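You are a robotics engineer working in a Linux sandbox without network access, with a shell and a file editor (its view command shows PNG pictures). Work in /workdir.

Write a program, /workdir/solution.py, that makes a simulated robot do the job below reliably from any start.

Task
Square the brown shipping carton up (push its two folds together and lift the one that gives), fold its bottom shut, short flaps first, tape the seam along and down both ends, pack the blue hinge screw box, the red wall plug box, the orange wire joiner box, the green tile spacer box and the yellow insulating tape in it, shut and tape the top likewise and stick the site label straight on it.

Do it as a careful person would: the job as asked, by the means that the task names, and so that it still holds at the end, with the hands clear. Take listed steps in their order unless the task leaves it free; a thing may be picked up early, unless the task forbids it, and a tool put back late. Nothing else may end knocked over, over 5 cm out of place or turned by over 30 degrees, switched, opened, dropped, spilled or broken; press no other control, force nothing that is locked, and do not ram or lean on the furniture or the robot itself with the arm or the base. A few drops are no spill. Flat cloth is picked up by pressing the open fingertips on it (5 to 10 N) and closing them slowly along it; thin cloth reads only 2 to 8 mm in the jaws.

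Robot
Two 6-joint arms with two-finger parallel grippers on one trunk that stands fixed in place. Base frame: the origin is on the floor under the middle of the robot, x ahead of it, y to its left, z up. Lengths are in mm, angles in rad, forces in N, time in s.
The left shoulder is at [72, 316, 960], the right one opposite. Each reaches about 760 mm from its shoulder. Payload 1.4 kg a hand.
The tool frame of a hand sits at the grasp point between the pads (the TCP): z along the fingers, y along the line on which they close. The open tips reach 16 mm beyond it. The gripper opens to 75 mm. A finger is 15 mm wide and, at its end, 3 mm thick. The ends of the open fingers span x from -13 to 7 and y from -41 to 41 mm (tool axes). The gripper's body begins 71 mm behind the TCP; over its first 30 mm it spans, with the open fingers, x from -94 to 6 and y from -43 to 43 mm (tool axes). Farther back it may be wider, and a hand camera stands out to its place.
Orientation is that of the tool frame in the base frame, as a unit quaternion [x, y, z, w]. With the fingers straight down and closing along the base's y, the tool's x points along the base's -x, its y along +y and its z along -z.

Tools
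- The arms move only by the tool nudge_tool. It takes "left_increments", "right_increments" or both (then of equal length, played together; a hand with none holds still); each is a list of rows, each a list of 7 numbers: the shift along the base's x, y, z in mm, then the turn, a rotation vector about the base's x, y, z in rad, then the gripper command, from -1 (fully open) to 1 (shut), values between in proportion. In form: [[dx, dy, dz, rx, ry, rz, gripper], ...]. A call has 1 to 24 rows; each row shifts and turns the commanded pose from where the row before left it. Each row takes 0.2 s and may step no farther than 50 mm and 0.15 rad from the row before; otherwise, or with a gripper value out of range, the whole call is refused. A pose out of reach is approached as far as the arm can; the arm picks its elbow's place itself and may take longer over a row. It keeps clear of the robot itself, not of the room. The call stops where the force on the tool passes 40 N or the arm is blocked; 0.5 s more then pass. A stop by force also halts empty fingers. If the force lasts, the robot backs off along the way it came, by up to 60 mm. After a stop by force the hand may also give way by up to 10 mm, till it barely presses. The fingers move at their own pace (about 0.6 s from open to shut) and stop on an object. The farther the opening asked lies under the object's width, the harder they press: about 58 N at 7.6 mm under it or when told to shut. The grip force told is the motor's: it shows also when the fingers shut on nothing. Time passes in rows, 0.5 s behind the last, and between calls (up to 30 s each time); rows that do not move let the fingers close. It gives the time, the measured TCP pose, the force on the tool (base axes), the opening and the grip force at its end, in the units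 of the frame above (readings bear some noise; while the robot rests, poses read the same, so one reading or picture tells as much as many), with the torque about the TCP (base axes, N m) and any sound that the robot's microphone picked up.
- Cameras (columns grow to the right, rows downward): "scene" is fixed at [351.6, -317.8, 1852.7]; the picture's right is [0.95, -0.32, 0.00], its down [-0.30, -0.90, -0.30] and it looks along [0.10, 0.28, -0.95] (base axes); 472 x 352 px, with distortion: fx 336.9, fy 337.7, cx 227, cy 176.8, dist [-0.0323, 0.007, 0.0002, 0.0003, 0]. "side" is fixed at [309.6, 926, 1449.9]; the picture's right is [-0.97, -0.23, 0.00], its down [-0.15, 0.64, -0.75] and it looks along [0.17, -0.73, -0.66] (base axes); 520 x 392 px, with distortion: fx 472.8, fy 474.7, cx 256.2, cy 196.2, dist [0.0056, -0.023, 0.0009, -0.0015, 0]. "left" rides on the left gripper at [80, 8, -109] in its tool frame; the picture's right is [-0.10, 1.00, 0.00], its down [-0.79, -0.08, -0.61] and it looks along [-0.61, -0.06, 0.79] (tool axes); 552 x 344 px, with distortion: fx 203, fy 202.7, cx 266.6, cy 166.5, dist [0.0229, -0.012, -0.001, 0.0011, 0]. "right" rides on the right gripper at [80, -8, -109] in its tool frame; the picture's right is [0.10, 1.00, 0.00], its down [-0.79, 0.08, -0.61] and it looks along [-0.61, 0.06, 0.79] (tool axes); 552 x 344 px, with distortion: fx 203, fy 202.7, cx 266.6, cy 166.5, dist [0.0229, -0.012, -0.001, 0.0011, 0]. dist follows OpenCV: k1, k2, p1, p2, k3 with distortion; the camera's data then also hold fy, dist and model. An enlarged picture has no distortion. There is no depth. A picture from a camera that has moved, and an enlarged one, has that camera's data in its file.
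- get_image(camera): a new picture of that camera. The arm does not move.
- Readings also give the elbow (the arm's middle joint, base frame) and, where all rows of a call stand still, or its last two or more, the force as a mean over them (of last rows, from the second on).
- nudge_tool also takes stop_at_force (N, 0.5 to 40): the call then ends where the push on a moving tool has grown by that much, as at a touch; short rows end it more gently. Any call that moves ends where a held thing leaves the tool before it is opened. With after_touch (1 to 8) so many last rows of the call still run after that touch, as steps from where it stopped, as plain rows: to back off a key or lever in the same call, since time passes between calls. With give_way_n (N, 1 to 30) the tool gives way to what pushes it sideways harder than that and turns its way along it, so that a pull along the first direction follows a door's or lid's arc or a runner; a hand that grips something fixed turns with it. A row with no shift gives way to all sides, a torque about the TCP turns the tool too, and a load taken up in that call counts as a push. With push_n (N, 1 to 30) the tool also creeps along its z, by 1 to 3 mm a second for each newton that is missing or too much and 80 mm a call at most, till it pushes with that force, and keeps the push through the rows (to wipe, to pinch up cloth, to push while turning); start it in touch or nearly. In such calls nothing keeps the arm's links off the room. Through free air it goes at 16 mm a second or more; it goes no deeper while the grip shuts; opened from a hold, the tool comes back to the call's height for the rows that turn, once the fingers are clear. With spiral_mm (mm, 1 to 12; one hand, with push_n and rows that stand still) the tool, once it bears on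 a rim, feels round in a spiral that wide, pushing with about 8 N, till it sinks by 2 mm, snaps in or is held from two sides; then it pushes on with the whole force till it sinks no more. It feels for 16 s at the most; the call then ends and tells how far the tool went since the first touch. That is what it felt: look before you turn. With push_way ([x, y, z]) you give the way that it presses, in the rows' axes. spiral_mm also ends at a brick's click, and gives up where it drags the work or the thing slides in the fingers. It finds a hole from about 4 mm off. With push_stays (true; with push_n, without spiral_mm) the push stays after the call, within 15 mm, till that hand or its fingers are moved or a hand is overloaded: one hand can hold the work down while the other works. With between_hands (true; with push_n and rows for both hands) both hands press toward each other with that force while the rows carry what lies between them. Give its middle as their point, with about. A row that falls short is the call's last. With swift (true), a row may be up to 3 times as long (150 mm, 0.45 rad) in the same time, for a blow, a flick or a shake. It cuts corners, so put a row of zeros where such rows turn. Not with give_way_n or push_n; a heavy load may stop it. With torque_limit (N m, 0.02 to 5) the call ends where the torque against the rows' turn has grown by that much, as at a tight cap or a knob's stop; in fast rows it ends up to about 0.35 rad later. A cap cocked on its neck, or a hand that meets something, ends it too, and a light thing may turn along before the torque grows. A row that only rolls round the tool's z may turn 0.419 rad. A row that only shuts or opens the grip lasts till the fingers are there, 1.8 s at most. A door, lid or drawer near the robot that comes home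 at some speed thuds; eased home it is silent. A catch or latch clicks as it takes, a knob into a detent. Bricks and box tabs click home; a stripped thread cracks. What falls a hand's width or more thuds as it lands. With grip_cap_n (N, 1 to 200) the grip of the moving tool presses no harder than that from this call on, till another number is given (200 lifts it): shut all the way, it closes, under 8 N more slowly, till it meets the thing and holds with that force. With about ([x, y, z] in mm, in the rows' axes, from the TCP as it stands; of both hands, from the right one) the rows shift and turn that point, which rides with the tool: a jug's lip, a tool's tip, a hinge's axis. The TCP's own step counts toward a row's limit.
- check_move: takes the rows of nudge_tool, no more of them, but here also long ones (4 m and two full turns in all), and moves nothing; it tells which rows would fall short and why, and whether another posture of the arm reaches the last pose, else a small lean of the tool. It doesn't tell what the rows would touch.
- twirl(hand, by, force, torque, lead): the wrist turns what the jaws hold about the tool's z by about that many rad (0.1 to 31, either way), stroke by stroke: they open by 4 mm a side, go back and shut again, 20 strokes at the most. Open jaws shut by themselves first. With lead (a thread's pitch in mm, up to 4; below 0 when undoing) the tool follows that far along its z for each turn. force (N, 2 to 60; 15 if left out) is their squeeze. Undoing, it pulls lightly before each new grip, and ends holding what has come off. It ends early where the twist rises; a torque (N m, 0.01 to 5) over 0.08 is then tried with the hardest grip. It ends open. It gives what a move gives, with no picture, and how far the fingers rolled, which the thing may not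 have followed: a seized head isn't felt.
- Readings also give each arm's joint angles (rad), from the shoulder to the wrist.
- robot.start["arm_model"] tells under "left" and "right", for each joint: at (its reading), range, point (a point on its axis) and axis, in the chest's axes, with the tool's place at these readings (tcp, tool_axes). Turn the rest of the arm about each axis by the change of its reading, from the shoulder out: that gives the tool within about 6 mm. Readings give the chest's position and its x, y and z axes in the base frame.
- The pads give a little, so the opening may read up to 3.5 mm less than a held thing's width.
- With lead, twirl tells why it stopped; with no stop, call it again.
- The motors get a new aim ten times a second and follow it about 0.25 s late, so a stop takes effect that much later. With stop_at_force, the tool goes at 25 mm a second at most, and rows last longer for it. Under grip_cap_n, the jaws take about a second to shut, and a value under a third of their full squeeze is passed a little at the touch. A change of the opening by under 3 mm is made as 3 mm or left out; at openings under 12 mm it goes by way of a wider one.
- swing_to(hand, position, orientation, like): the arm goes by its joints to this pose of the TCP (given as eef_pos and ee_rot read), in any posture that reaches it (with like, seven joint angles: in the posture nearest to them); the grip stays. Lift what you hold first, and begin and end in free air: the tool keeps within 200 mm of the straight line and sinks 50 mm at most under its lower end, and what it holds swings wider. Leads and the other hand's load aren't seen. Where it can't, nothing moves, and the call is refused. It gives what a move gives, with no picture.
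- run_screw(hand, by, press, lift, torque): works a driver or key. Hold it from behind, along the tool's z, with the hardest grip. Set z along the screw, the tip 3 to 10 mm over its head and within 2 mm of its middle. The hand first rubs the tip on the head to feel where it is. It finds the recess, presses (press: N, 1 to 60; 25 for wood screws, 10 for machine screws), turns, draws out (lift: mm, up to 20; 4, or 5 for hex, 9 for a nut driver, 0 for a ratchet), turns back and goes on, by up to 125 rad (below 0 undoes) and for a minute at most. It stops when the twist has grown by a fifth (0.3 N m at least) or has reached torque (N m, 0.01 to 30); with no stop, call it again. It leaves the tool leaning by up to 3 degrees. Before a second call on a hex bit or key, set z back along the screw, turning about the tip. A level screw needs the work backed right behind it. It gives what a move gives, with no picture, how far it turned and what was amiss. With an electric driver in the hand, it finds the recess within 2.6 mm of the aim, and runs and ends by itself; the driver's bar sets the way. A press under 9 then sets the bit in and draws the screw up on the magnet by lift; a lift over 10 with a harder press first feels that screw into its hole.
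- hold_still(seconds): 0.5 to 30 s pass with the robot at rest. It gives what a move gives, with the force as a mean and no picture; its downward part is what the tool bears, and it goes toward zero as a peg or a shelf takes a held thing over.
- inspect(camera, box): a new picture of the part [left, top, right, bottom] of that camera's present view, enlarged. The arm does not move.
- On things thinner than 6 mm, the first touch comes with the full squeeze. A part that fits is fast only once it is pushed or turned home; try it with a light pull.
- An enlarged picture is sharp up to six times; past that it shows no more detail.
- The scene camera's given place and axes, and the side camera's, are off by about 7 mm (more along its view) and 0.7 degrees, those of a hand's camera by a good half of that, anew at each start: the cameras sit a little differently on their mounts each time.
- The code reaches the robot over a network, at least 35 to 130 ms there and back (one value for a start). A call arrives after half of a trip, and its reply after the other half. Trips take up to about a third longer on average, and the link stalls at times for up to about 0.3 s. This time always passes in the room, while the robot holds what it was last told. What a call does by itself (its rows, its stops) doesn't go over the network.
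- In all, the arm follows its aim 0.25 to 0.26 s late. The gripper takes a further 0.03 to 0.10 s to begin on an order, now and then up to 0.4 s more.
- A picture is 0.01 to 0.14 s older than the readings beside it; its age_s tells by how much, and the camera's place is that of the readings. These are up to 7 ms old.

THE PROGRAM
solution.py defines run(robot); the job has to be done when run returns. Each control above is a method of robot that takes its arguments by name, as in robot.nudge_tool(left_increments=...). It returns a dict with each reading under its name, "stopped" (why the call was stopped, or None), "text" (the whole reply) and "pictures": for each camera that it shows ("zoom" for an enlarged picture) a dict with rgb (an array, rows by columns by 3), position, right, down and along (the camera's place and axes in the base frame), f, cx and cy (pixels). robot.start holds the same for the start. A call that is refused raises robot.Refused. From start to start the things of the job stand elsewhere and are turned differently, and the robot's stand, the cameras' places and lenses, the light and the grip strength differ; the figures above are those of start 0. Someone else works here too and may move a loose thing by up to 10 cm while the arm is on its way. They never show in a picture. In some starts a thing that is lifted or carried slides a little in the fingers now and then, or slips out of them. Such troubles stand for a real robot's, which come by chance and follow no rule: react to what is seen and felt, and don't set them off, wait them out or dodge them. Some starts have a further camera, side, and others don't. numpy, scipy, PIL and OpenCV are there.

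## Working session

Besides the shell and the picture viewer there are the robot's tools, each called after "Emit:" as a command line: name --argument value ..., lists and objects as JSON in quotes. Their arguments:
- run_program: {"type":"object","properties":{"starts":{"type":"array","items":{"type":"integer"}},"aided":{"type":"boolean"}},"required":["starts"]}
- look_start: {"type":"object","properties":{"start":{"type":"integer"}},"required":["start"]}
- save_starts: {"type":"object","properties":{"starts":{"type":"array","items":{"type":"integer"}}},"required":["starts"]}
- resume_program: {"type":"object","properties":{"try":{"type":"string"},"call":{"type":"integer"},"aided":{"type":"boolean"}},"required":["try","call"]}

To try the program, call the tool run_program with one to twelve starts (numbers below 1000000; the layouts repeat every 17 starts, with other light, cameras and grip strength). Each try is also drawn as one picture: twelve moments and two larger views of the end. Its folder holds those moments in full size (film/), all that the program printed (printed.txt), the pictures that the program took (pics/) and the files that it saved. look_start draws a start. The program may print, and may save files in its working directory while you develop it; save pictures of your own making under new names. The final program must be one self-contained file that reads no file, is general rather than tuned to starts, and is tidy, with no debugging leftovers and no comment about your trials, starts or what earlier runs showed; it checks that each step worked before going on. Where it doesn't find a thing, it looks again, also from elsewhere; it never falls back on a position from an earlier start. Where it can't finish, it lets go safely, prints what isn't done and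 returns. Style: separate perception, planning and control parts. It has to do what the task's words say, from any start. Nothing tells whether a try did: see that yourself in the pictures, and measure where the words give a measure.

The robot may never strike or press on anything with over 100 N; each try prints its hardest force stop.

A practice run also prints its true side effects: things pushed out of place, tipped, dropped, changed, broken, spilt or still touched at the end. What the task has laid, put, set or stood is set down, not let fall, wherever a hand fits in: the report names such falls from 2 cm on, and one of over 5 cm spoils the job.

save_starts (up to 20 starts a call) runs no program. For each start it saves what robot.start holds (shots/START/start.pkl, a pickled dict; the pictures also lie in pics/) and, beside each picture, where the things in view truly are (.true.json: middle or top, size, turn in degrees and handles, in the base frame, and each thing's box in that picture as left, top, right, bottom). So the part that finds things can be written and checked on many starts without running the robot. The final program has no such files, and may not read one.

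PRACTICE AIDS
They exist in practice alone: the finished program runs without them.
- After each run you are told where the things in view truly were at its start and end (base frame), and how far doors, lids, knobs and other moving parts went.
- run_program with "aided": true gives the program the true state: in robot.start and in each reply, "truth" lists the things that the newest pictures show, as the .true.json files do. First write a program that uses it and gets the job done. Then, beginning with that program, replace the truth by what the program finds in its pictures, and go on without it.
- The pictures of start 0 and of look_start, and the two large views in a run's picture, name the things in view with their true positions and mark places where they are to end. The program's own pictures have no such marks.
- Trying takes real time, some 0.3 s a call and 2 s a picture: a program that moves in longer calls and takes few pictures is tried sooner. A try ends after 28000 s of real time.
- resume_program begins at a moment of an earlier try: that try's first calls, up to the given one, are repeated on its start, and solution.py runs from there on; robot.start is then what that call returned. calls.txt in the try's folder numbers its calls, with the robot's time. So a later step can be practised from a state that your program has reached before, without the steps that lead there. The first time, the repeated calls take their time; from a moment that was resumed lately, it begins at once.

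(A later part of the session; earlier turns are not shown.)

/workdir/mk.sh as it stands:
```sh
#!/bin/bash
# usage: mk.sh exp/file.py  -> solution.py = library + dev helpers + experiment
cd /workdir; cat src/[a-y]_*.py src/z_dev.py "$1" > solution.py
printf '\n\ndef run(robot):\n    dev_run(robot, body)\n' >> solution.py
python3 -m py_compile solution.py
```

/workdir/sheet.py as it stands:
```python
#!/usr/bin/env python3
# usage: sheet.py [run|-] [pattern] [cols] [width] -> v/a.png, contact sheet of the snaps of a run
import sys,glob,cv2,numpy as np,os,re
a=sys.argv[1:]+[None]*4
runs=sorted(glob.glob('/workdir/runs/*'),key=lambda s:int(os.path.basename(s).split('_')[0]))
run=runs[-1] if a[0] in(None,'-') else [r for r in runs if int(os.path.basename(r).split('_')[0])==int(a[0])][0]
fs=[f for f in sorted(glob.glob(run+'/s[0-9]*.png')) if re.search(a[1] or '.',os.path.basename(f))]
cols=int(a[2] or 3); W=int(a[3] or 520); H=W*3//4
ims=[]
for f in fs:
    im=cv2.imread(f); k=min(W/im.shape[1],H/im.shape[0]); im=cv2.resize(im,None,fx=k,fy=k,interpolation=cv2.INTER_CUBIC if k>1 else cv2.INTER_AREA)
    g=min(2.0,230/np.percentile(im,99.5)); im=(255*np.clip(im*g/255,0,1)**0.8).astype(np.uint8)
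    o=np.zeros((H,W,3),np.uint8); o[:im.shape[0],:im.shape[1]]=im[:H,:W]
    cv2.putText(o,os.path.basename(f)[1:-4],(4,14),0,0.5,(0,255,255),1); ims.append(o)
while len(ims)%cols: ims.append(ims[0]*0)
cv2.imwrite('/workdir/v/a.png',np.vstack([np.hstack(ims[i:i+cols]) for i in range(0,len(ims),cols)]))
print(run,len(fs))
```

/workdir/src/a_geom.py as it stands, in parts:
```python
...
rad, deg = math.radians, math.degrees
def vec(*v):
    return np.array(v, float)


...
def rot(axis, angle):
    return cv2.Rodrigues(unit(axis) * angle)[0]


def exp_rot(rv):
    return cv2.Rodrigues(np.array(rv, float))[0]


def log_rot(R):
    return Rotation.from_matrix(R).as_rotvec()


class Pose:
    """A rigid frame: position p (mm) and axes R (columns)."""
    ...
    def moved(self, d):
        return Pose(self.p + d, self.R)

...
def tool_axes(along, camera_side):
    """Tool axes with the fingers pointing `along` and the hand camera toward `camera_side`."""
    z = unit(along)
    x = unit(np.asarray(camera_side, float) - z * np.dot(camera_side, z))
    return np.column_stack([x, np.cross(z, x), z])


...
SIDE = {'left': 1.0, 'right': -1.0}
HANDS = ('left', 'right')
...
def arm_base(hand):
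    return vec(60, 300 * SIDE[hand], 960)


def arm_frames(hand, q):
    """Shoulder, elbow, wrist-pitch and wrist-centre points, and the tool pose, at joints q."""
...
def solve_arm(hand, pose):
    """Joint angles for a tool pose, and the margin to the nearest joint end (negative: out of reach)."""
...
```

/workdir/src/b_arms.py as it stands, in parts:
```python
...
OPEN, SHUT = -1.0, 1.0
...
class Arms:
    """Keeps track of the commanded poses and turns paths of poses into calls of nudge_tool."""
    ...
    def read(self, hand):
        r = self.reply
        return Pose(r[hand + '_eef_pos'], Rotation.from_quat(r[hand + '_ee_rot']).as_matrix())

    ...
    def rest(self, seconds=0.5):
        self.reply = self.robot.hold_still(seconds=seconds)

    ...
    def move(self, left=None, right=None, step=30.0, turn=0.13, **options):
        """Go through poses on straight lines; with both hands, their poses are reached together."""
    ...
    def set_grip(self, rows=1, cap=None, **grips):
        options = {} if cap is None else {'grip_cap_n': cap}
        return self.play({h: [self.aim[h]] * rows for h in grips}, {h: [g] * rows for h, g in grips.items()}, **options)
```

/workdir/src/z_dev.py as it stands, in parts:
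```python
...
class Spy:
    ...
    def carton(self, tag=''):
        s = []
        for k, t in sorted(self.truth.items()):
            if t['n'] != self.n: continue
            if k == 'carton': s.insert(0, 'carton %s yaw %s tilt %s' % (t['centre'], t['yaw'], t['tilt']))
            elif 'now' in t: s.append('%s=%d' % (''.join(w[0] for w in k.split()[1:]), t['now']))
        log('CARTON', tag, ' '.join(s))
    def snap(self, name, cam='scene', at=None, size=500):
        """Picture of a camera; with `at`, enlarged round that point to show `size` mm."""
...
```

Emit:
run_program --starts '[8]' --aided true

```text
start 8: the program ran to its end; ended at 40 s after 40 calls; force stops 0; side effects: none; picture: runs/004_start8/film.png
truly, at the start (base frame, mm): brown shipping carton middle [470.0, 0.0, 742.0], turned -90.0 degrees; blue hinge screw box middle [334.0, 324.0, 759.0], turned 128.0 degrees; brown shipping carton inside top [425.0, 0.0, 828.0], turned -90.0 degrees; red wall plug box middle [338.0, 191.0, 760.0], turned 36.0 degrees; orange wire joiner box middle [647.0, 234.0, 758.0], turned 154.0 degrees; green tile spacer box middle [455.0, 246.0, 757.0], turned -9.0 degrees; yellow insulating tape middle [480.0, 332.0, 749.0], turned 23.0 degrees; site label middle [390.0, -515.0, 815.0], turned -90.0 degrees; brown shipping carton back bottom flap middle [376.0, -170.0, 752.0], turned to 0.0 degrees (shut 90.0, open 0.0); brown shipping carton front bottom flap middle [376.0, 0.0, 742.0], turned to 0.0 degrees (shut 90.0, open 0.0); brown shipping carton back wall middle [470.0, -170.0, 752.0], turned to 178.0 degrees (shut 90.0, open 0.0); brown shipping carton left bottom flap middle [380.0, 35.0, 749.0], turned to 0.0 degrees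 (shut 90.0, open 0.0); brown shipping carton left wall middle [470.0, 35.0, 749.0], turned to 2.0 degrees (shut 90.0, open 0.0); brown shipping carton back top flap middle [564.0, -170.0, 752.0], turned to 0.0 degrees (shut 90.0, open 0.0); brown shipping carton right top flap middle [560.0, -205.0, 745.0], turned to -0.0 degrees (shut 90.0, open 0.0); brown shipping carton left top flap middle [560.0, 35.0, 749.0], turned to 0.0 degrees (shut 90.0, open 0.0)
truly, at the end (base frame, mm): brown shipping carton middle [470.0, 0.0, 742.0], turned -90.0 degrees; blue hinge screw box middle [334.0, 324.0, 759.0], turned 128.0 degrees; brown shipping carton inside top [425.0, 0.0, 828.0], turned -90.0 degrees; red wall plug box middle [338.0, 191.0, 760.0], turned 36.0 degrees; orange wire joiner box middle [647.0, 234.0, 758.0], turned 154.0 degrees; green tile spacer box middle [455.0, 246.0, 757.0], turned -9.0 degrees; yellow insulating tape middle [480.0, 332.0, 749.0], turned 23.0 degrees; site label middle [390.0, -515.0, 815.0], turned -90.0 degrees; label feeder middle [416.0, -515.0, 777.0], turned -90.0 degrees; red tape gun middle [494.0, -391.0, 769.0], turned 2.0 degrees; brown shipping carton left bottom flap middle [380.0, 35.0, 749.0], turned to 0.0 degrees (shut 90.0, open 0.0); brown shipping carton left wall middle [470.0, 35.0, 749.0], turned to 2.0 degrees (shut 90.0, open 0.0); brown shipping carton front bottom flap middle [376.0, 0.0, 742.0], turned to 0.0 degrees (shut 90.0, open 0.0); brown shipping carton left top flap middle [560.0, 35.0, 749.0], turned to 0.0 degrees (shut 90.0, open 0.0); brown shipping carton right top flap middle [560.0, -205.0, 745.0], turned to -0.0 degrees (shut 90.0, open 0.0); brown shipping carton front top flap middle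 [564.0, 0.0, 742.0], turned to 0.0 degrees (shut 90.0, open 0.0)
truly, parts that move: brown shipping carton back bottom flap turns from 90 (shut) to 0 (open) degrees: 0 at the start, 0 to 0 on the way, 0 at the end; brown shipping carton front bottom flap turns from 90 (shut) to 0 (open) degrees: 0 at the start, 0 to 0 on the way, 0 at the end; brown shipping carton back wall turns from 90 (shut) to 0 (open) degrees: 178 at the start, 178 to 178 on the way, 178 at the end; brown shipping carton left bottom flap turns from 90 (shut) to 0 (open) degrees: 0 at the start, 0 to 0 on the way, 0 at the end; brown shipping carton left wall turns from 90 (shut) to 0 (open) degrees: 2 at the start, 2 to 2 on the way, 2 at the end; brown shipping carton back top flap turns from 90 (shut) to 0 (open) degrees: 0 at the start, 0 to 0 on the way, 0 at the end; brown shipping carton right top flap turns from 90 (shut) to 0 (open) degrees: -0 at the start, -0 to -0 on the way, -0 at the end; brown shipping carton left top flap turns from 90 (shut) to 0 (open) degrees: 0 at the start, 0 to 0 on the way, 0 at the end
```

```bash
cd /workdir; ./lg | cut -c1-260; ./sheet.py - . 3 600
```

```text
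 #1 t3 nudge L [400.1 149.8 999.4] F[0.3 0.5 0.5] w75.0 R [448.4 -198.9 998.9] F[-2.7 0.7 -1.1] w75.0
 #4 t4 nudge L [400.7 149.2 999. ] F[0.2 0.1 0.1] w0.0 R [449.3 -199.2 1000.1] F[-0.1 0.2 0. ] w0.0
 #5 t8 nudge L [400.7 149.2 999. ] F[0.2 -0.8 -0.9] w0.0 R [501.4 -301.5 1051.4] F[0.8 -0.5 -3. ] w0.0
 #7 t10 nudge L [400.7 149.2 999. ] F[0.4 -0.2 0.1] w0.0 R [501.2 -301.4 1051.3] F[0.3 -0. -0.2] w74.8
 #9 t13 nudge L [400.6 149.2 999. ] F[1. 0. 0.5] w0.0 R [500.2 -301.3 1048.3] F[-0.9 -0.2 -1.1] w74.8
 #11 t15 nudge L [400.6 149.2 999. ] F[0.4 0. 0.2] w0.0 R [500. -300.7 1048.2] F[-0.2 -0.3 -0.7] w0.0
 #14 t16 nudge L [400.6 149.2 999. ] F[0.4 -0.1 0.6] w0.0 R [500. -300.8 1048.4] F[-0.2 0.1 0.3] w74.7
 #15 t19 nudge L [400.6 149.2 999. ] F[1.3 0.9 0.7] w0.0 R [559.7 -398.1 901.9] F[-2.1 1.4 -0.5] w74.7
 #19 t20 nudge L [400.6 149.1 999. ] F[0.2 -0.1 0.1] w0.0 R [560.6 -398.4 902. ] F[-3. 1. -0.7] w0.0
 #20 t23 nudge L [400.6 149.1 999.1] F[-0.4 0.1 0.2] w0.0 R [561.7 -542.3 781.7] F[0.1 -0.1 0.8] w0.0
 #21 t24 nudge L [400.6 149.1 999.1] F[0.6 -0.7 -0.1] w0.0 R [560.5 -541.3 775.4] F[1.4 -0.3 0. ] w0.0
aim [560. -540. 771.]
 #22 t25 nudge L [400.6 149.1 999.1] F[1.2 0.1 0. ] w0.0 R [561. -541.7 771.7] F[0. -0.5 0.2] w0.0
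aim [560. -540. 767.]
 #23 t26 nudge L [400.5 149.1 999.1] F[0.4 0.2 -0.3] w0.0 R [560.7 -540.9 767.1] F[-4.3 1. 0.4] w0.0
aim [560. -540. 763.]
 #24 t27 nudge L [400.5 149.1 999.1] F[0.1 0. -0.8] w0.0 R [560.6 -541.7 764.9] F[1.2 -0.6 0.4] w0.0
aim [560. -540. 759.]
 #25 t28 nudge L [400.5 149.1 999.1] F[1. -0.2 -0.3] w0.0 R [560.1 -541.5 761.4] F[0.4 -1.5 2.8] w0.0
aim [560. -540. 755.]
 #26 t28 nudge L [400.5 149.1 999.1] F[0.6 -0.5 0.1] w0.0 R [559.9 -541.6 760.9] F[-1.5 0.4 2.9] w0.0
aim [560. -540. 751.]
 #27 t29 nudge L [400.5 149.1 999.1] F[0.7 -0.7 1. ] w0.0 R [559.7 -541.5 760.6] F[-1.2 -0.3 4.3] w0.0
aim [560. -540. 747.]
 #28 t30 nudge L [400.5 149.1 999.1] F[0.6 -0.2 0.9] w0.0 R [559.7 -541.6 760.4] F[-2.7 0.6 3.9] w0.0
aim [560. -540. 743.]
 #29 t31 nudge L [400.5 149.1 999.1] F[-0.6 0.1 0. ] w0.0 R [559.7 -541.6 760.1] F[-1.1 1.4 6.3] w0.0
aim [560. -540. 739.]
 #30 t32 nudge L [400.5 149.1 999.1] F[0.7 0.8 -0.7] w0.0 R [560. -541.3 759.4] F[-5.8 1.9 7.5] w0.0
aim [560. -540. 735.]
 #31 t33 nudge L [400.5 149.1 999.1] F[0. 0.6 0.8] w0.0 R [560.2 -541.3 759.4] F[-2.3 0.5 9.6] w0.0
aim [560. -540. 731.]
 #32 t34 nudge L [400.5 149.1 999.1] F[1.2 -0.1 0.1] w0.0 R [560. -541.7 759. ] F[-6.4 2.8 9.4] w0.0
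aim [560. -540. 727.]
 #33 t34 nudge L [400.5 149.1 999.1] F[0.2 -0.4 0.1] w0.0 R [560. -541.7 759.2] F[-5.4 2.1 9.8] w0.0
aim [560. -540. 727.]
 #34 t35 nudge L [400.5 149.1 999.1] F[0.5 0. 0. ] w0.0 R [560. -541.7 759.2] F[-5.1 1.9 10.3] w0.0
aim [560. -540. 727.]
 #35 t36 nudge L [400.5 149. 999.1] F[0.8 -0.2 0.1] w0.0 R [560.2 -541.2 759.9] F[-0.8 -0.2 7.9] w0.0
aim [560. -540. 735.]
 #36 t37 nudge L [400.5 149.1 999.1] F[0.1 0.5 0.8] w0.0 R [560.1 -541.2 760.4] F[-2.5 -0.7 5.8] w0.0
aim [560. -540. 743.]
 #37 t38 nudge L [400.5 149.1 999.1] F[0.1 -0.1 0.4] w0.0 R [560.4 -540.9 761.3] F[1.5 -1.4 1.8] w0.0
aim [560. -540. 751.]
 #38 t39 nudge L [400.5 149.1 999.1] F[0. 0.1 0.6] w0.0 R [560.2 -540.9 761.6] F[-2.5 1.1 1.6] w0.0
aim [560. -540. 759.]
 #39 t40 nudge L [400.5 149.1 999.1] F[0.7 -0.1 -0.2] w0.0 R [559. -540.3 763.2] F[0.2 -1.1 -0.5] w0.0
aim [560. -540. 767.]
 #40 t40 nudge L [400.5 149.1 999.1] F[0.2 0.2 -0.1] w0.0 R [558.4 -539.8 769.1] F[0.3 0. -0.5] w0.0
aim [560. -540. 775.]
dict_keys(['carton', 'blue hinge screw box', 'carton inside', 'red wall plug box', 'orange wire joiner box', 'green tile spacer box', 'yellow insulating tape', 'site label', 'carton back bottom flap', 'carton front bottom flap', 'carton back wall', 'carton lef
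/workdir/runs/004_start8 10
```

View /workdir/v/a.png

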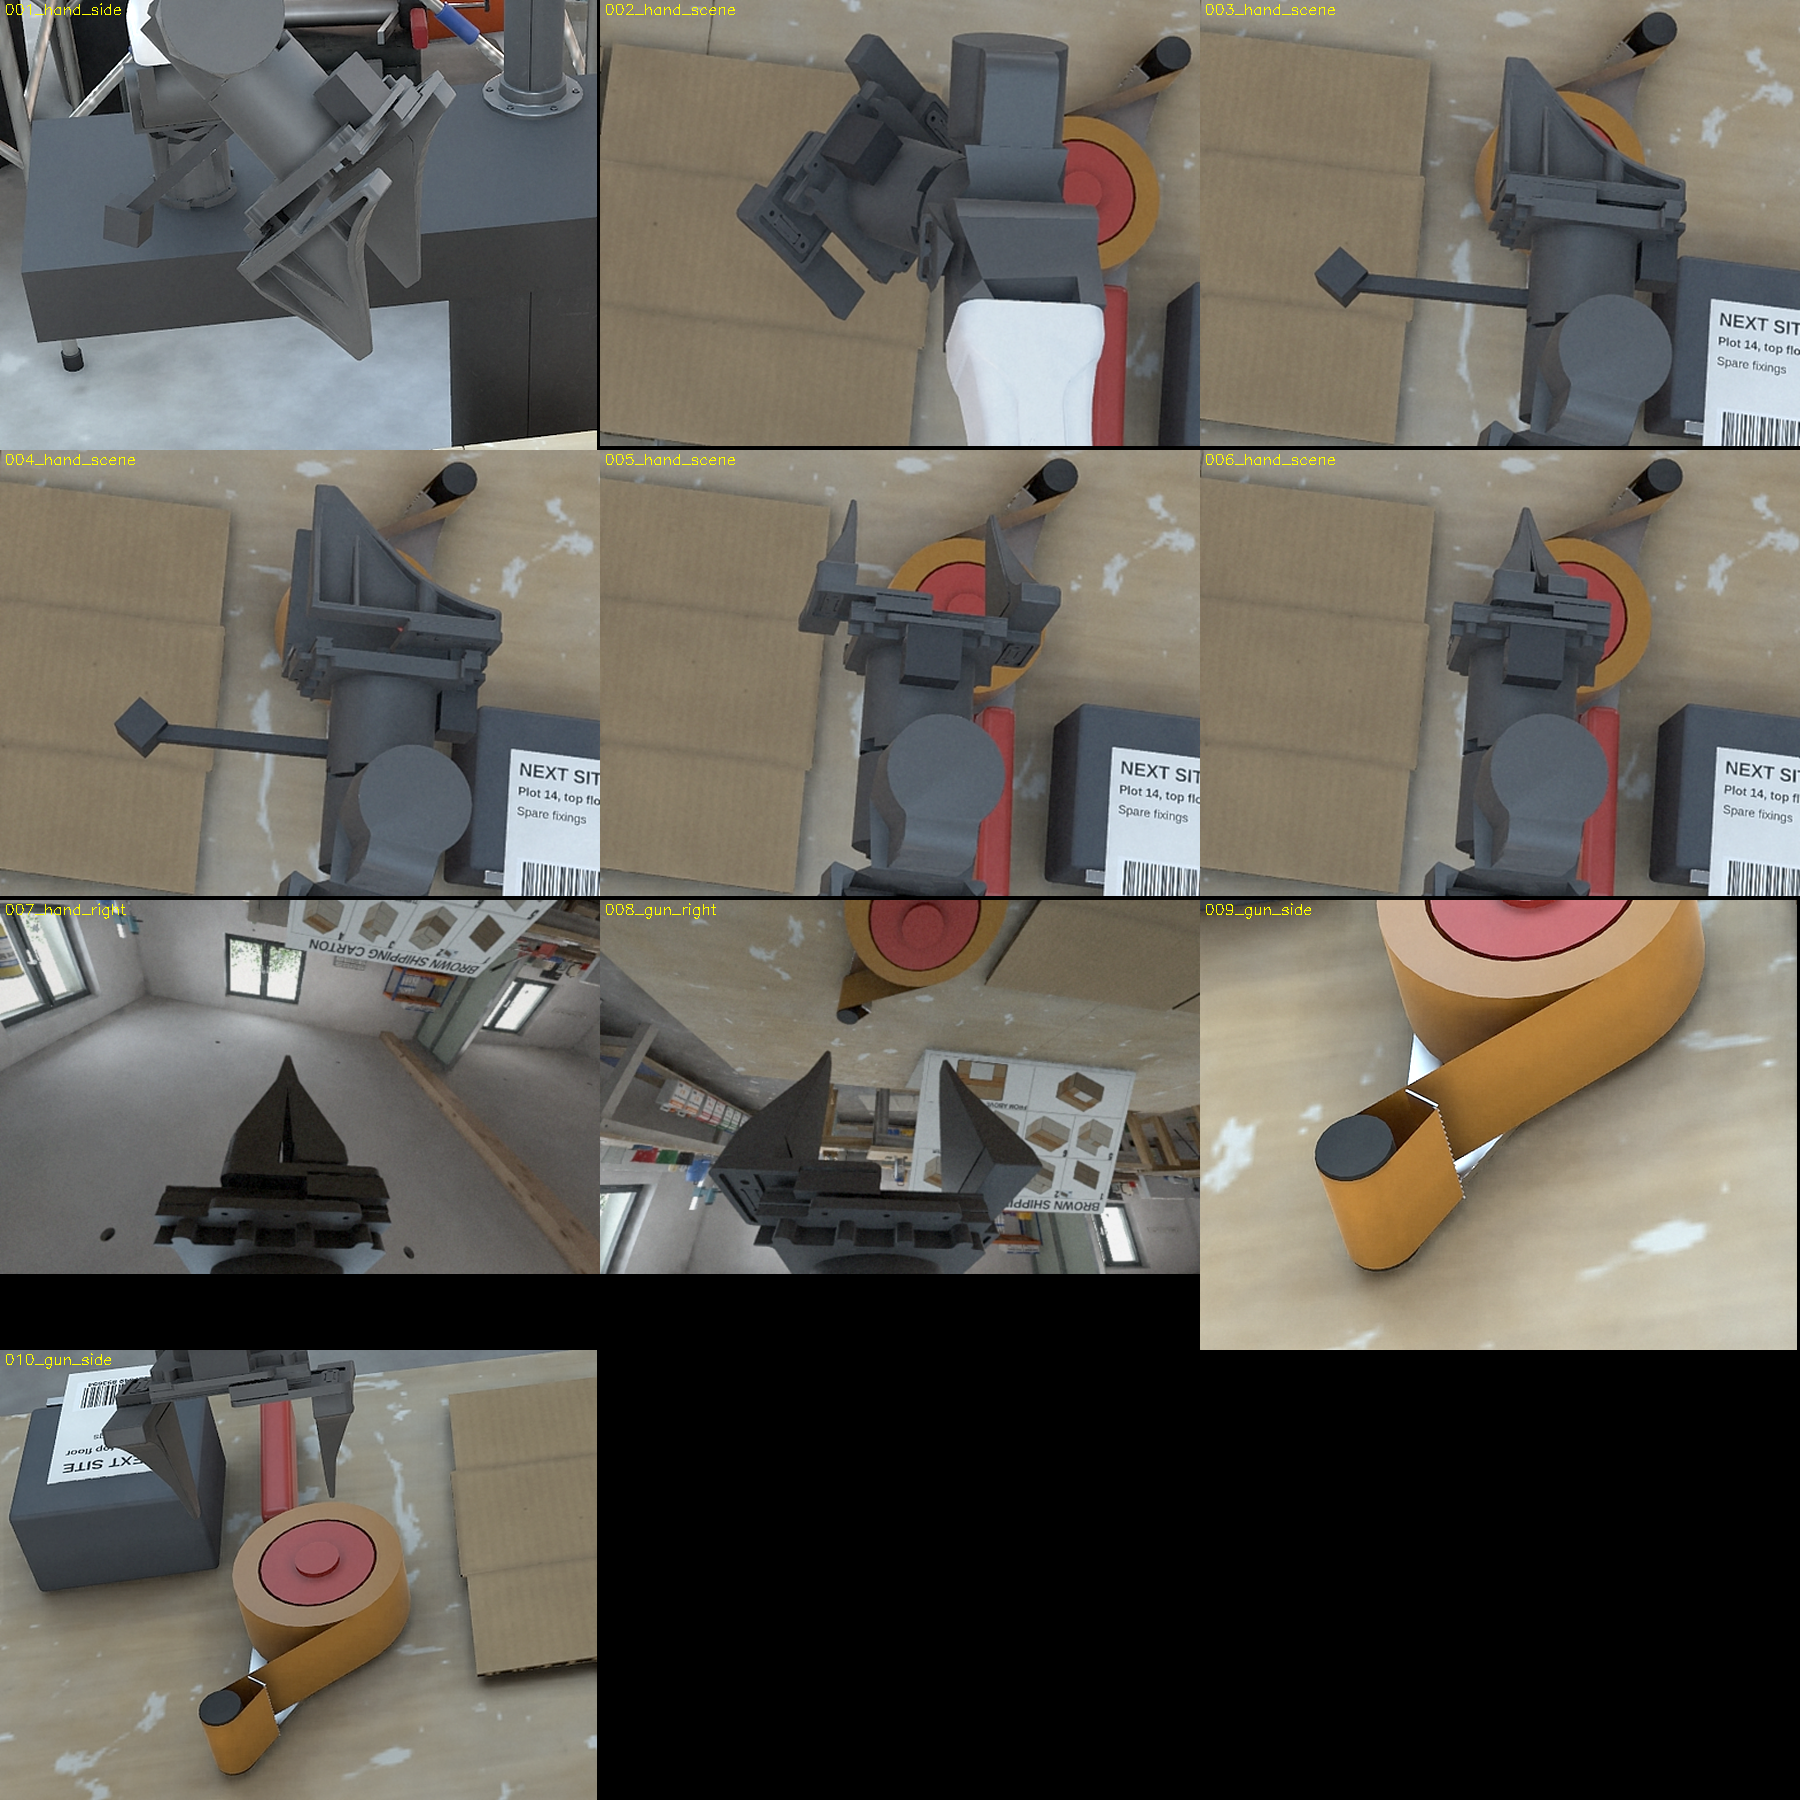

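```bash
cd /workdir; cat > exp/e2.py <<'E'
TIP=vec(-2,0,16)
def tip_pose(p,along,cam=-X):
    R=tool_axes(along,cam); return Pose(np.array(p,float)-R@TIP,R)
def body(r):
    A=Arms(r)
    A.set_grip(right=SHUT,left=SHUT)
    aL=(0.1,-0.25,-1); aR=(0.1,0.35,-1)
    A.move(left=[tip_pose((470,135,850),aL),tip_pose((470,135,750),aL)],right=[tip_pose((450,-302,850),aR),tip_pose((450,-302,750),aR)])
    A.move(left=tip_pose((470,135,738),aL),right=tip_pose((450,-302,738),aR),step=5)
    r.carton()
    r.snap('a','side',(470,-80,780),700)
    A.move(left=tip_pose((470,120,738),aL),right=tip_pose((450,-288,738),aR),step=5)
    r.carton()
    A.move(left=tip_pose((470,110,738),aL),right=tip_pose((450,-275,740),aR),step=5)
    r.carton()
    r.snap('b','side',(470,-80,780),700)
    for k in range(3):
        A.move(right=tip_pose((450,-275+5*(k+1),740+10*(k+1)),aR),step=5)
        r.carton()
    r.snap('c','side',(470,-80,780),700)
    for a in (25,40,55,70,90):
        f=a/90
        A.move(right=tip_pose((450,-120-140*np.cos(rad(a))-5*np.sin(rad(a)),740+140*np.sin(rad(a))),(0.1,0.35+0.4*f,-1)),left=tip_pose((470,118,738),(0.1,-0.25-0.6*f,-1)),step=12)
        r.carton(a)
        if a in (40,90): r.snap('d','side',(470,-80,780),700)
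    A.move(right=A.aim['right'].moved(vec(0,-70,0)),step=10)
    r.carton('released'); A.rest(3); r.carton()
    r.snap('e','side',(470,-80,780),700)
E
./mk.sh exp/e2.py
```

```text
(no output)
```

Emit:
run_program --starts '[8]' --aided true

```text
start 8: the program ran to its end; ended at 25 s after 21 calls; force stops 0; side effects: px carton is still touched; px carton right is still touched; picture: runs/005_start8/film.png
truly, at the start (base frame, mm): brown shipping carton middle [470.0, 0.0, 742.0], turned -90.0 degrees; blue hinge screw box middle [334.0, 324.0, 759.0], turned 128.0 degrees; brown shipping carton inside top [425.0, 0.0, 828.0], turned -90.0 degrees; red wall plug box middle [338.0, 191.0, 760.0], turned 36.0 degrees; orange wire joiner box middle [647.0, 234.0, 758.0], turned 154.0 degrees; green tile spacer box middle [455.0, 246.0, 757.0], turned -9.0 degrees; yellow insulating tape middle [480.0, 332.0, 749.0], turned 23.0 degrees; site label middle [390.0, -515.0, 815.0], turned -90.0 degrees; brown shipping carton back bottom flap middle [376.0, -170.0, 752.0], turned to 0.0 degrees (shut 90.0, open 0.0); brown shipping carton front bottom flap middle [376.0, 0.0, 742.0], turned to 0.0 degrees (shut 90.0, open 0.0); brown shipping carton back wall middle [470.0, -170.0, 752.0], turned to 178.0 degrees (shut 90.0, open 0.0); brown shipping carton left bottom flap middle [380.0, 35.0, 749.0], turned to 0.0 degrees (shut 90.0, open 0.0); brown shipping carton left wall middle [470.0, 35.0, 749.0], turned to 2.0 degrees (shut 90.0, open 0.0); brown shipping carton back top flap middle [564.0, -170.0, 752.0], turned to 0.0 degrees (shut 90.0, open 0.0); brown shipping carton right top flap middle [560.0, -205.0, 745.0], turned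 to -0.0 degrees (shut 90.0, open 0.0); brown shipping carton left top flap middle [560.0, 35.0, 749.0], turned to 0.0 degrees (shut 90.0, open 0.0)
truly, at the end (base frame, mm): brown shipping carton middle [477.0, 44.0, 781.0], turned -90.0 degrees; blue hinge screw box middle [334.0, 324.0, 759.0], turned 128.0 degrees; brown shipping carton inside top [434.0, 72.0, 864.0], turned -90.0 degrees; red wall plug box middle [338.0, 191.0, 760.0], turned 36.0 degrees; orange wire joiner box middle [647.0, 234.0, 758.0], turned 154.0 degrees; green tile spacer box middle [455.0, 246.0, 757.0], turned -9.0 degrees; yellow insulating tape middle [480.0, 332.0, 749.0], turned 23.0 degrees; site label middle [390.0, -515.0, 815.0], turned -90.0 degrees; brown shipping carton left wall middle [477.0, 80.0, 776.0], turned to 2.0 degrees (shut 90.0, open 0.0); brown shipping carton right wall middle [476.0, -150.0, 849.0], turned to 2.0 degrees (shut 90.0, open 0.0); brown shipping carton right bottom flap middle [386.0, -148.0, 850.0], turned to -0.0 degrees (shut 90.0, open 0.0); brown shipping carton left bottom flap middle [387.0, 81.0, 777.0], turned to 0.0 degrees (shut 90.0, open 0.0); brown shipping carton left top flap middle [567.0, 78.0, 775.0], turned to 0.0 degrees (shut 90.0, open 0.0); brown shipping carton back wall middle [476.0, -114.0, 844.0], turned to 178.0 degrees (shut 90.0, open 0.0); brown shipping carton right top flap middle [565.0, -150.0, 848.0], turned to -0.0 degrees (shut 90.0, open 0.0); brown shipping carton back bottom flap middle [382.0, -113.0, 846.0], turned to 0.0 degrees (shut 90.0, open 0.0)
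truly, parts that move: brown shipping carton back bottom flap turns from 90 (shut) to 0 (open) degrees: 0 at the start, 0 to 0 on the way, 0 at the end; brown shipping carton front bottom flap turns from 90 (shut) to 0 (open) degrees: 0 at the start, 0 to 0.3 on the way, 0.3 at the end; brown shipping carton back wall turns from 90 (shut) to 0 (open) degrees: 178 at the start, 178 to 178 on the way, 178 at the end; brown shipping carton left bottom flap turns from 90 (shut) to 0 (open) degrees: 0 at the start, 0 to 0 on the way, 0 at the end; brown shipping carton left wall turns from 90 (shut) to 0 (open) degrees: 2 at the start, 2 to 2 on the way, 2 at the end; brown shipping carton back top flap turns from 90 (shut) to 0 (open) degrees: 0 at the start, 0 to 0 on the way, 0 at the end; brown shipping carton right top flap turns from 90 (shut) to 0 (open) degrees: -0 at the start, -0 to -0 on the way, -0 at the end; brown shipping carton left top flap turns from 90 (shut) to 0 (open) degrees: 0 at the start, 0 to 0 on the way, 0 at the end
```

```bash
cd /workdir; ./lg | cut -c1-260; ./sheet.py - . 3 500
```

```text
 #1 t1 nudge L [339.5 201. 958.5] F[0.2 -0.1 -0.1] w0.0 R [313.9 -112.9 958.5] F[-0.1 -0.1 0. ] w0.0
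 #2 t4 nudge L [467.3 138.9 768.2] F[0. 0.3 0.3] w0.0 R [447.3 -306.9 768.4] F[1.6 -0.2 0.5] w0.0
 #3 t6 nudge L [468.4 138.7 757.2] F[0.8 -0.2 0.4] w0.0 R [446.7 -306.5 756.8] F[-1.4 0.3 2.4] w0.0
CARTON carton [470.0, 0.0, 742.0] yaw -90.0 tilt 0 bbf=0 bw=178 fbf=0 lbf=0 ltf=0 lw=2 rtf=0
 #5 t7 nudge L [466.8 127.4 756.1] F[-1.3 0.2 0.7] w0.0 R [448.2 -301. 756.4] F[0.7 -3.2 2.9] w0.0
CARTON carton [470.0, 0.0, 742.0] yaw -90.0 tilt 0 bbf=0 bw=178 fbf=0 lbf=0 ltf=0 lw=2 rtf=0
 #6 t8 nudge L [467.8 122.7 756.3] F[-0.9 1.7 0.7] w0.0 R [449.3 -293.5 756.3] F[2.2 -3.3 1.7] w0.0
CARTON carton [470.0, 1.0, 742.0] yaw -90.0 tilt 0 bbf=0 bw=178 fbf=0 lbf=0 ltf=0 lw=2 rtf=0
 #8 t10 nudge L [467.8 122.7 756.3] F[-0.8 2.8 1.9] w0.0 R [447.2 -292.6 757.4] F[1.6 -4.5 -1.4] w0.0
CARTON carton [469.0, 1.0, 742.0] yaw -90.0 tilt 0 bbf=0 bw=178 fbf=0 lbf=0 ltf=0 lw=2 rtf=0
 #9 t11 nudge L [467.8 122.7 756.3] F[-1.3 2.7 3.7] w0.0 R [447.4 -291.6 766.7] F[0.5 -4.1 -0.4] w0.0
CARTON carton [470.0, 1.0, 745.0] yaw -90.0 tilt 1 bbf=0 bw=178 fbf=0 lbf=0 ltf=0 lw=2 rtf=0
 #10 t12 nudge L [467.8 122.8 756.3] F[-1.8 3.1 1.9] w0.0 R [446.8 -290.6 776. ] F[0.2 -5.2 -0.5] w0.0
CARTON carton [469.0, 1.0, 747.0] yaw -90.0 tilt 3 bbf=0 bw=178 fbf=0 lbf=0 ltf=0 lw=2 rtf=0
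 #12 t14 nudge L [468.8 130.4 755.9] F[1.3 1.7 2.4] w0.0 R [446.9 -283.5 803.1] F[0.5 -5.4 -0.6] w0.0
CARTON 25 carton [470.0, 7.0, 755.0] yaw -90.0 tilt 6 bbf=0 bw=178 fbf=0 lbf=0 ltf=0 lw=2 rtf=0
 #13 t15 nudge L [469.7 137.1 755.2] F[-0.2 3.1 1.9] w0.0 R [447.6 -272.2 833.6] F[-1.1 -6.4 -0.6] w0.0
CARTON 40 carton [471.0, 14.0, 765.0] yaw -90.0 tilt 11 bbf=0 bw=178 fbf=0 lbf=0 ltf=0 lw=2 rtf=0
 #15 t17 nudge L [471.3 143.8 754.9] F[-0.6 5.1 4. ] w0.0 R [451.2 -258.8 857.5] F[-4.3 -10.1 1.8] w0.0
CARTON 55 carton [473.0, 23.0, 772.0] yaw -90.0 tilt 14 bbf=0 bw=178 fbf=0 lbf=0 ltf=0 lw=2 rtf=0 rw=2
 #16 t18 nudge L [472.5 151.7 754.2] F[-1.6 6.3 4.7] w0.0 R [457.1 -244.5 874.7] F[0.3 -15.6 3.3] w0.0
CARTON 70 carton [476.0, 32.0, 777.0] yaw -89.0 tilt 17 bbf=0 bw=178 fbf=0 lbf=0 ltf=0 lw=2 rtf=0 rw=2
 #17 t19 nudge L [474.8 163.3 753.6] F[-0.7 11. 7.4] w0.0 R [471.5 -227.2 881.2] F[-1.1 -22.5 5.7] w0.0
CARTON 90 carton [483.0, 44.0, 779.0] yaw -87.0 tilt 17 bbf=0 bw=178 fbf=0 lbf=0 ltf=0 lw=2 rtf=0 rw=2
 #19 t22 nudge L [474.8 163.1 753.7] F[-2.5 11.7 8. ] w0.0 R [452.4 -233.5 887.1] F[-0.2 -6.5 1.2] w0.0
CARTON released carton [477.0, 44.0, 781.0] yaw -90.0 tilt 19 bbf=0 bw=178 fbf=0 lbf=0 ltf=0 lw=2 rtf=0 rw=2
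 #20 t25 hold_ L [474.7 163.1 753.7] F[-1.6 11.2 7.4] w0.0 R [452.5 -233.5 887.2] F[-1.1 -6.8 1.7] w0.0
CARTON carton [477.0, 44.0, 781.0] yaw -90.0 tilt 19 bbf=0 bw=178 fbf=0 lbf=0 ltf=0 lw=2 rtf=0 rw=2
/workdir/runs/005_start8 6
```

View /workdir/v/a.png

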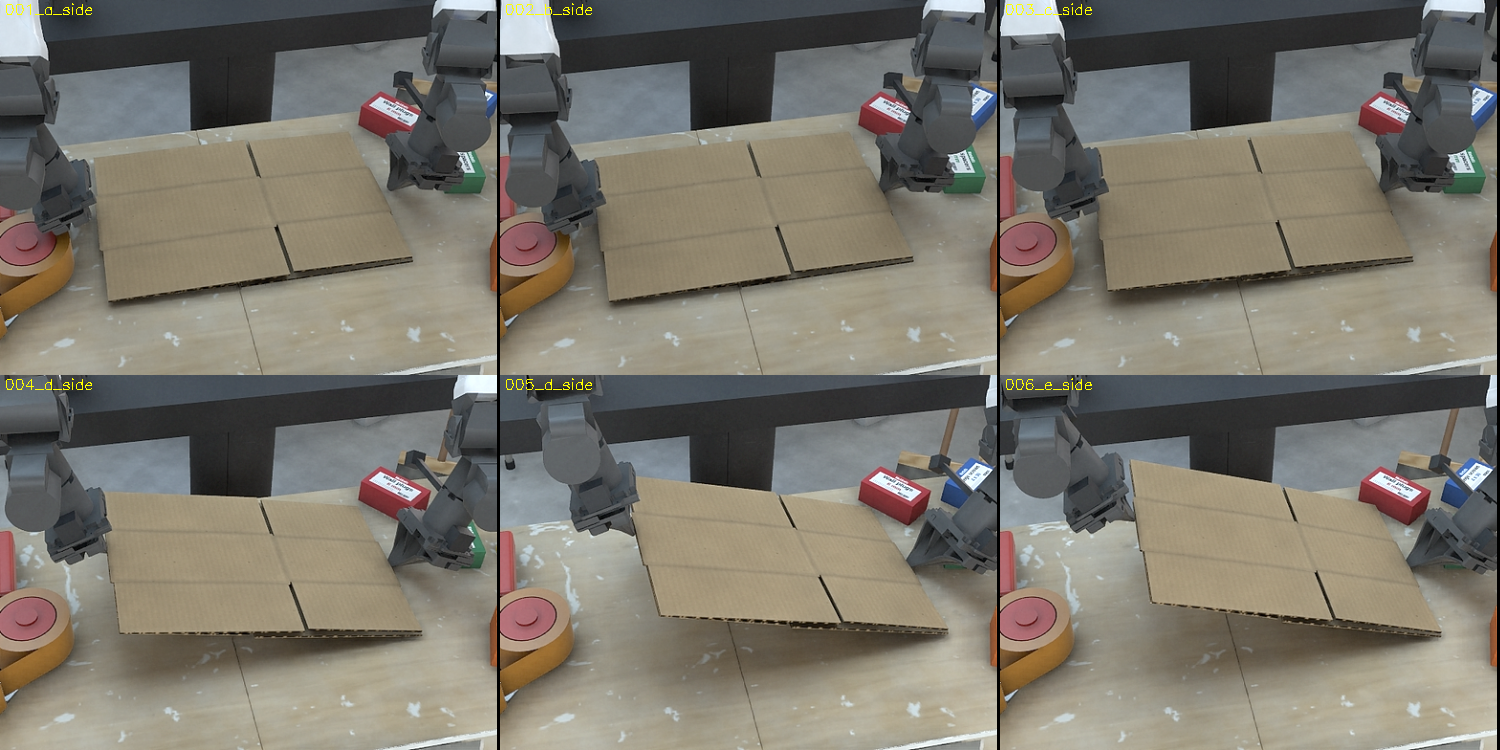

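```bash
cd /workdir; cat > exp/t_stiff.py <<'E'
exec(open('src/a_geom.py').read())
import pickle,glob,sys
np.set_printoptions(precision=3,suppress=True,linewidth=200)
def jac(h,q):
    P=arm_frames(h,q)[4];J=np.zeros((6,6))
    for i in range(6):
        d=q.copy();d[i]+=1e-5;Q=arm_frames(h,d)[4]
        J[:3,i]=(Q.p-P.p)/1e-5/1000;J[3:,i]=log_rot(Q.R@P.R.T)/1e-5
    return J
D=[];T=[]
for run in sys.argv[1:]:
    H=pickle.load(open(glob.glob(f'runs/{run}*/hist.pkl')[0],'rb'))
    st=pickle.load(open('shots/8/start.pkl','rb'))
    aim={h:Pose(st[h+'_eef_pos'],Rotation.from_quat(st[h+'_ee_rot']).as_matrix()) for h in HANDS}
    for n,name,kw,r in H:
        if name!='nudge_tool': continue
        for h in HANDS:
            for row in kw.get(h+'_increments',[]):
                aim[h]=Pose(aim[h].p+row[:3],exp_rot(row[3:6])@aim[h].R)
            q=np.delete(r[h+'_joint angles'],2)
            tau=jac(h,q).T@np.r_[r[h+'_wrist_force'],r[h+'_torque']]
            dq=q-solve_arm(h,aim[h])[0]
            D.append(dq);T.append(tau)
            if np.abs(dq).max()>0.06: print(n,h,dq,tau)
        if run=='005': print([ (t['name'][22:],t['now']) for t in r['truth'] if 'wall' in t['name'] and 'now' in t]) if n>16 else 0
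D=np.array(D);T=np.array(T)
print((D*T).sum(0)/(D*D).sum(0))
E
python3 exp/t_stiff.py 004 005
```

```text
31 right [-0.003 -0.053 -0.014  0.064 -0.     0.001] [-0.275 -4.543 -1.997  0.139 -0.032  0.015]
32 right [-0.003 -0.059 -0.016  0.072 -0.     0.001] [-0.136 -3.585 -0.554  1.177 -0.056  0.109]
33 right [-0.003 -0.059 -0.014  0.072 -0.     0.001] [-1.068 -4.641 -1.378  0.834  0.209  0.007]
34 right [-0.003 -0.059 -0.016  0.072 -0.     0.001] [ 0.354 -4.159 -1.037  0.953 -0.228  0.139]
9 right [-0.028  0.011  0.003 -0.018  0.063 -0.022] [-1.623 -0.042 -0.281 -0.236  0.669 -0.155]
10 right [-0.031  0.009  0.008 -0.019  0.076 -0.024] [-2.053  0.048 -0.163 -0.18   0.847 -0.192]
12 right [-0.025  0.005  0.007 -0.015  0.111 -0.022] [-2.157  0.025 -0.274 -0.285  0.99  -0.197]
13 right [-0.036  0.001  0.006 -0.007  0.124 -0.029] [-2.448  0.264  0.295  0.094  1.178 -0.295]
15 right [-0.054 -0.006  0.001 -0.002  0.159 -0.042] [-3.768 -0.27   0.818  0.918  1.667 -0.416]
16 left [-0.035 -0.024 -0.003  0.043  0.069 -0.017] [-2.368 -1.41  -0.04   0.534  0.437 -0.128]
16 right [-0.08  -0.011 -0.012  0.017  0.2   -0.066] [-6.114 -1.233 -0.885 -0.045  2.222 -0.659]
17 left [-0.054 -0.033 -0.002  0.056  0.092 -0.018] [-4.434 -2.585 -0.772  0.435  0.793 -0.214]
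17 right [-0.122 -0.029 -0.012  0.018  0.286 -0.094] [-9.096 -2.022 -0.824  0.437  3.216 -0.923]
[('left wall', 2.0), ('right wall', 2.0), ('back wall', 178.0)]
19 left [-0.054 -0.033 -0.002  0.054  0.092 -0.018] [-4.452 -2.433 -0.195  0.841  0.723 -0.237]
19 right [-0.031 -0.017  0.001 -0.008  0.119 -0.019] [-2.607 -0.495 -0.34  -0.043  0.969 -0.197]
[('left wall', 2.0), ('right wall', 2.0), ('back wall', 178.0)]
[74.686 66.744 60.316  9.339 10.325  9.664]
```

```bash
cd /workdir; cat >> src/a_geom.py <<'E'


JOINT_STIFFNESS = vec(80, 80, 80, 10, 10, 10)  # N m / rad


def joint_axes(hand, q):
    """A point on each joint's axis, and the axis."""
    s = SIDE[hand]
    shoulder, elbow, pitch, wrist, tool = arm_frames(hand, q)
    base = rot(Z, -s * q[0])
    across = base @ Y
    swing = s * (base @ rot(Y, q[1] + q[2] + q[3] - math.pi / 2) @ Z)
    points = np.array([arm_base(hand), shoulder, elbow, pitch, wrist, wrist])
    return points, np.array([-s * Z, across, across, across, swing, -s * tool.R[:, 2]])


def point_jacobian(hand, q, point):
    """Motion of a point on the tool (m) for each joint (rad), 3 x 6."""
    points, axes = joint_axes(hand, q)
    return np.cross(axes, point - points).T / 1000


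def pressing(hand, pose, loads):
    """The aim that makes the soft arm rest at `pose` while it exerts the (force, point) loads."""
    q = solve_arm(hand, pose)[0]
    torque = sum(point_jacobian(hand, q, point).T @ np.asarray(force, float) for force, point in loads)
    return arm_frames(hand, q + torque / JOINT_STIFFNESS)[4]
E
cat > exp/common.py <<'E'
TIP=vec(-2,0,16)
def tip_pose(p,along,cam=-X):
    R=tool_axes(along,cam); return Pose(np.array(p,float)-R@TIP,R)
def tp(h,p,along,F=(0,0,0),cam=-X):
    P=tip_pose(p,along,cam); return pressing(h,P,[(F,P*TIP)])
E
sed -i 's#src/z_dev.py "\$1"#src/z_dev.py exp/common.py "$1"#' mk.sh
sed -i "s/s.append('%s=%d'/s.append('%s=%g'/" src/z_dev.py
cat > exp/e3.py <<'E'
def body(r):
    A=Arms(r)
    A.set_grip(right=SHUT,left=SHUT)
    for aL,aR in (((0.1,-0.3,-1),(0.1,-0.15,-1)),((0.1,-0.9,-1),(0.1,0.9,-1))):
        A.move(left=[tip_pose((470,135,850),aL),tip_pose((470,135,750),aL)],right=[tip_pose((450,-302,850),aR),tip_pose((450,-302,750),aR)])
        A.move(left=tp('left',(470,130,740),aL,(0,0,-2)),right=tp('right',(450,-300,745),aR),step=5)
        for F in (5,15,25,32,37):
            A.move(left=tp('left',(470,120,740),aL,(0,-F,-1)),right=tp('right',(450,-288,746),aR,(0,F,0)),step=8,turn=0.04)
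            r.carton(F)
        r.snap('a','side',(470,-80,780),700)
        r.snap('a','right');r.snap('a','left')
        for dz in (5,15,30):
            A.move(right=tp('right',(450,-288,746+dz),aR,(0,F,F*dz/410)),step=8,turn=0.04)
            r.carton(dz)
        A.move(left=tp('left',(470,130,745),aL),right=tp('right',(450,-300,746),aR),step=8,turn=0.04)
        A.move(left=tp('left',(470,130,845),aL),right=tp('right',(450,-300,846),aR))
        r.carton()
E
./mk.sh exp/e3.py
```

```text
(no output)
```

Emit:
run_program --starts '[8]' --aided true

```text
start 8: the program ran to its end; ended at 58 s after 32 calls; force stops 0; side effects: none; picture: runs/006_start8/film.png
truly, at the start (base frame, mm): brown shipping carton middle [470.0, 0.0, 742.0], turned -90.0 degrees; blue hinge screw box middle [334.0, 324.0, 759.0], turned 128.0 degrees; brown shipping carton inside top [425.0, 0.0, 828.0], turned -90.0 degrees; red wall plug box middle [338.0, 191.0, 760.0], turned 36.0 degrees; orange wire joiner box middle [647.0, 234.0, 758.0], turned 154.0 degrees; green tile spacer box middle [455.0, 246.0, 757.0], turned -9.0 degrees; yellow insulating tape middle [480.0, 332.0, 749.0], turned 23.0 degrees; site label middle [390.0, -515.0, 815.0], turned -90.0 degrees; brown shipping carton back bottom flap middle [376.0, -170.0, 752.0], turned to 0.0 degrees (shut 90.0, open 0.0); brown shipping carton front bottom flap middle [376.0, 0.0, 742.0], turned to 0.0 degrees (shut 90.0, open 0.0); brown shipping carton back wall middle [470.0, -170.0, 752.0], turned to 178.0 degrees (shut 90.0, open 0.0); brown shipping carton left bottom flap middle [380.0, 35.0, 749.0], turned to 0.0 degrees (shut 90.0, open 0.0); brown shipping carton left wall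 middle [470.0, 35.0, 749.0], turned to 2.0 degrees (shut 90.0, open 0.0); brown shipping carton back top flap middle [564.0, -170.0, 752.0], turned to 0.0 degrees (shut 90.0, open 0.0); brown shipping carton right top flap middle [560.0, -205.0, 745.0], turned to -0.0 degrees (shut 90.0, open 0.0); brown shipping carton left top flap middle [560.0, 35.0, 749.0], turned to 0.0 degrees (shut 90.0, open 0.0)
truly, at the end (base frame, mm): brown shipping carton middle [462.0, -21.0, 742.0], turned -92.0 degrees; blue hinge screw box middle [334.0, 324.0, 759.0], turned 128.0 degrees; brown shipping carton inside top [417.0, -20.0, 828.0], turned -92.0 degrees; red wall plug box middle [338.0, 191.0, 760.0], turned 36.0 degrees; orange wire joiner box middle [647.0, 234.0, 758.0], turned 154.0 degrees; green tile spacer box middle [455.0, 246.0, 757.0], turned -10.0 degrees; yellow insulating tape middle [480.0, 332.0, 749.0], turned 23.0 degrees; site label middle [390.0, -515.0, 815.0], turned -90.0 degrees; brown shipping carton right wall middle [456.0, -226.0, 745.0], turned to 2.0 degrees (shut 90.0, open 0.0); brown shipping carton back wall middle [457.0, -191.0, 752.0], turned to 178.0 degrees (shut 90.0, open 0.0); red tape gun middle [504.0, -392.0, 769.0], turned 0.0 degrees; brown shipping carton right bottom flap middle [367.0, -224.0, 745.0], turned to 0.0 degrees (shut 90.0, open 0.0); brown shipping carton right top flap middle [546.0, -229.0, 745.0], turned to 0.1 degrees (shut 90.0, open 0.0); brown shipping carton left wall middle [463.0, 14.0, 749.0], turned to 2.0 degrees (shut 90.0, open 0.0); brown shipping carton back bottom flap middle [364.0, -189.0, 752.0], turned to 0.0 degrees (shut 90.0, open 0.0); brown shipping carton back top flap middle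 [551.0, -194.0, 752.0], turned to 0.0 degrees (shut 90.0, open 0.0)
truly, parts that move: brown shipping carton back bottom flap turns from 90 (shut) to 0 (open) degrees: 0 at the start, 0 to 0 on the way, 0 at the end; brown shipping carton front bottom flap turns from 90 (shut) to 0 (open) degrees: 0 at the start, 0 to 0 on the way, 0 at the end; brown shipping carton back wall turns from 90 (shut) to 0 (open) degrees: 178 at the start, 178 to 178 on the way, 178 at the end; brown shipping carton left bottom flap turns from 90 (shut) to 0 (open) degrees: 0 at the start, 0 to 0 on the way, 0 at the end; brown shipping carton left wall turns from 90 (shut) to 0 (open) degrees: 2 at the start, 2 to 2 on the way, 2 at the end; brown shipping carton back top flap turns from 90 (shut) to 0 (open) degrees: 0 at the start, 0 to 0 on the way, 0 at the end; brown shipping carton right top flap turns from 90 (shut) to 0 (open) degrees: -0 at the start, -0 to 0.1 on the way, 0.1 at the end; brown shipping carton left top flap turns from 90 (shut) to 0 (open) degrees: 0 at the start, 0 to 0 on the way, 0 at the end
```

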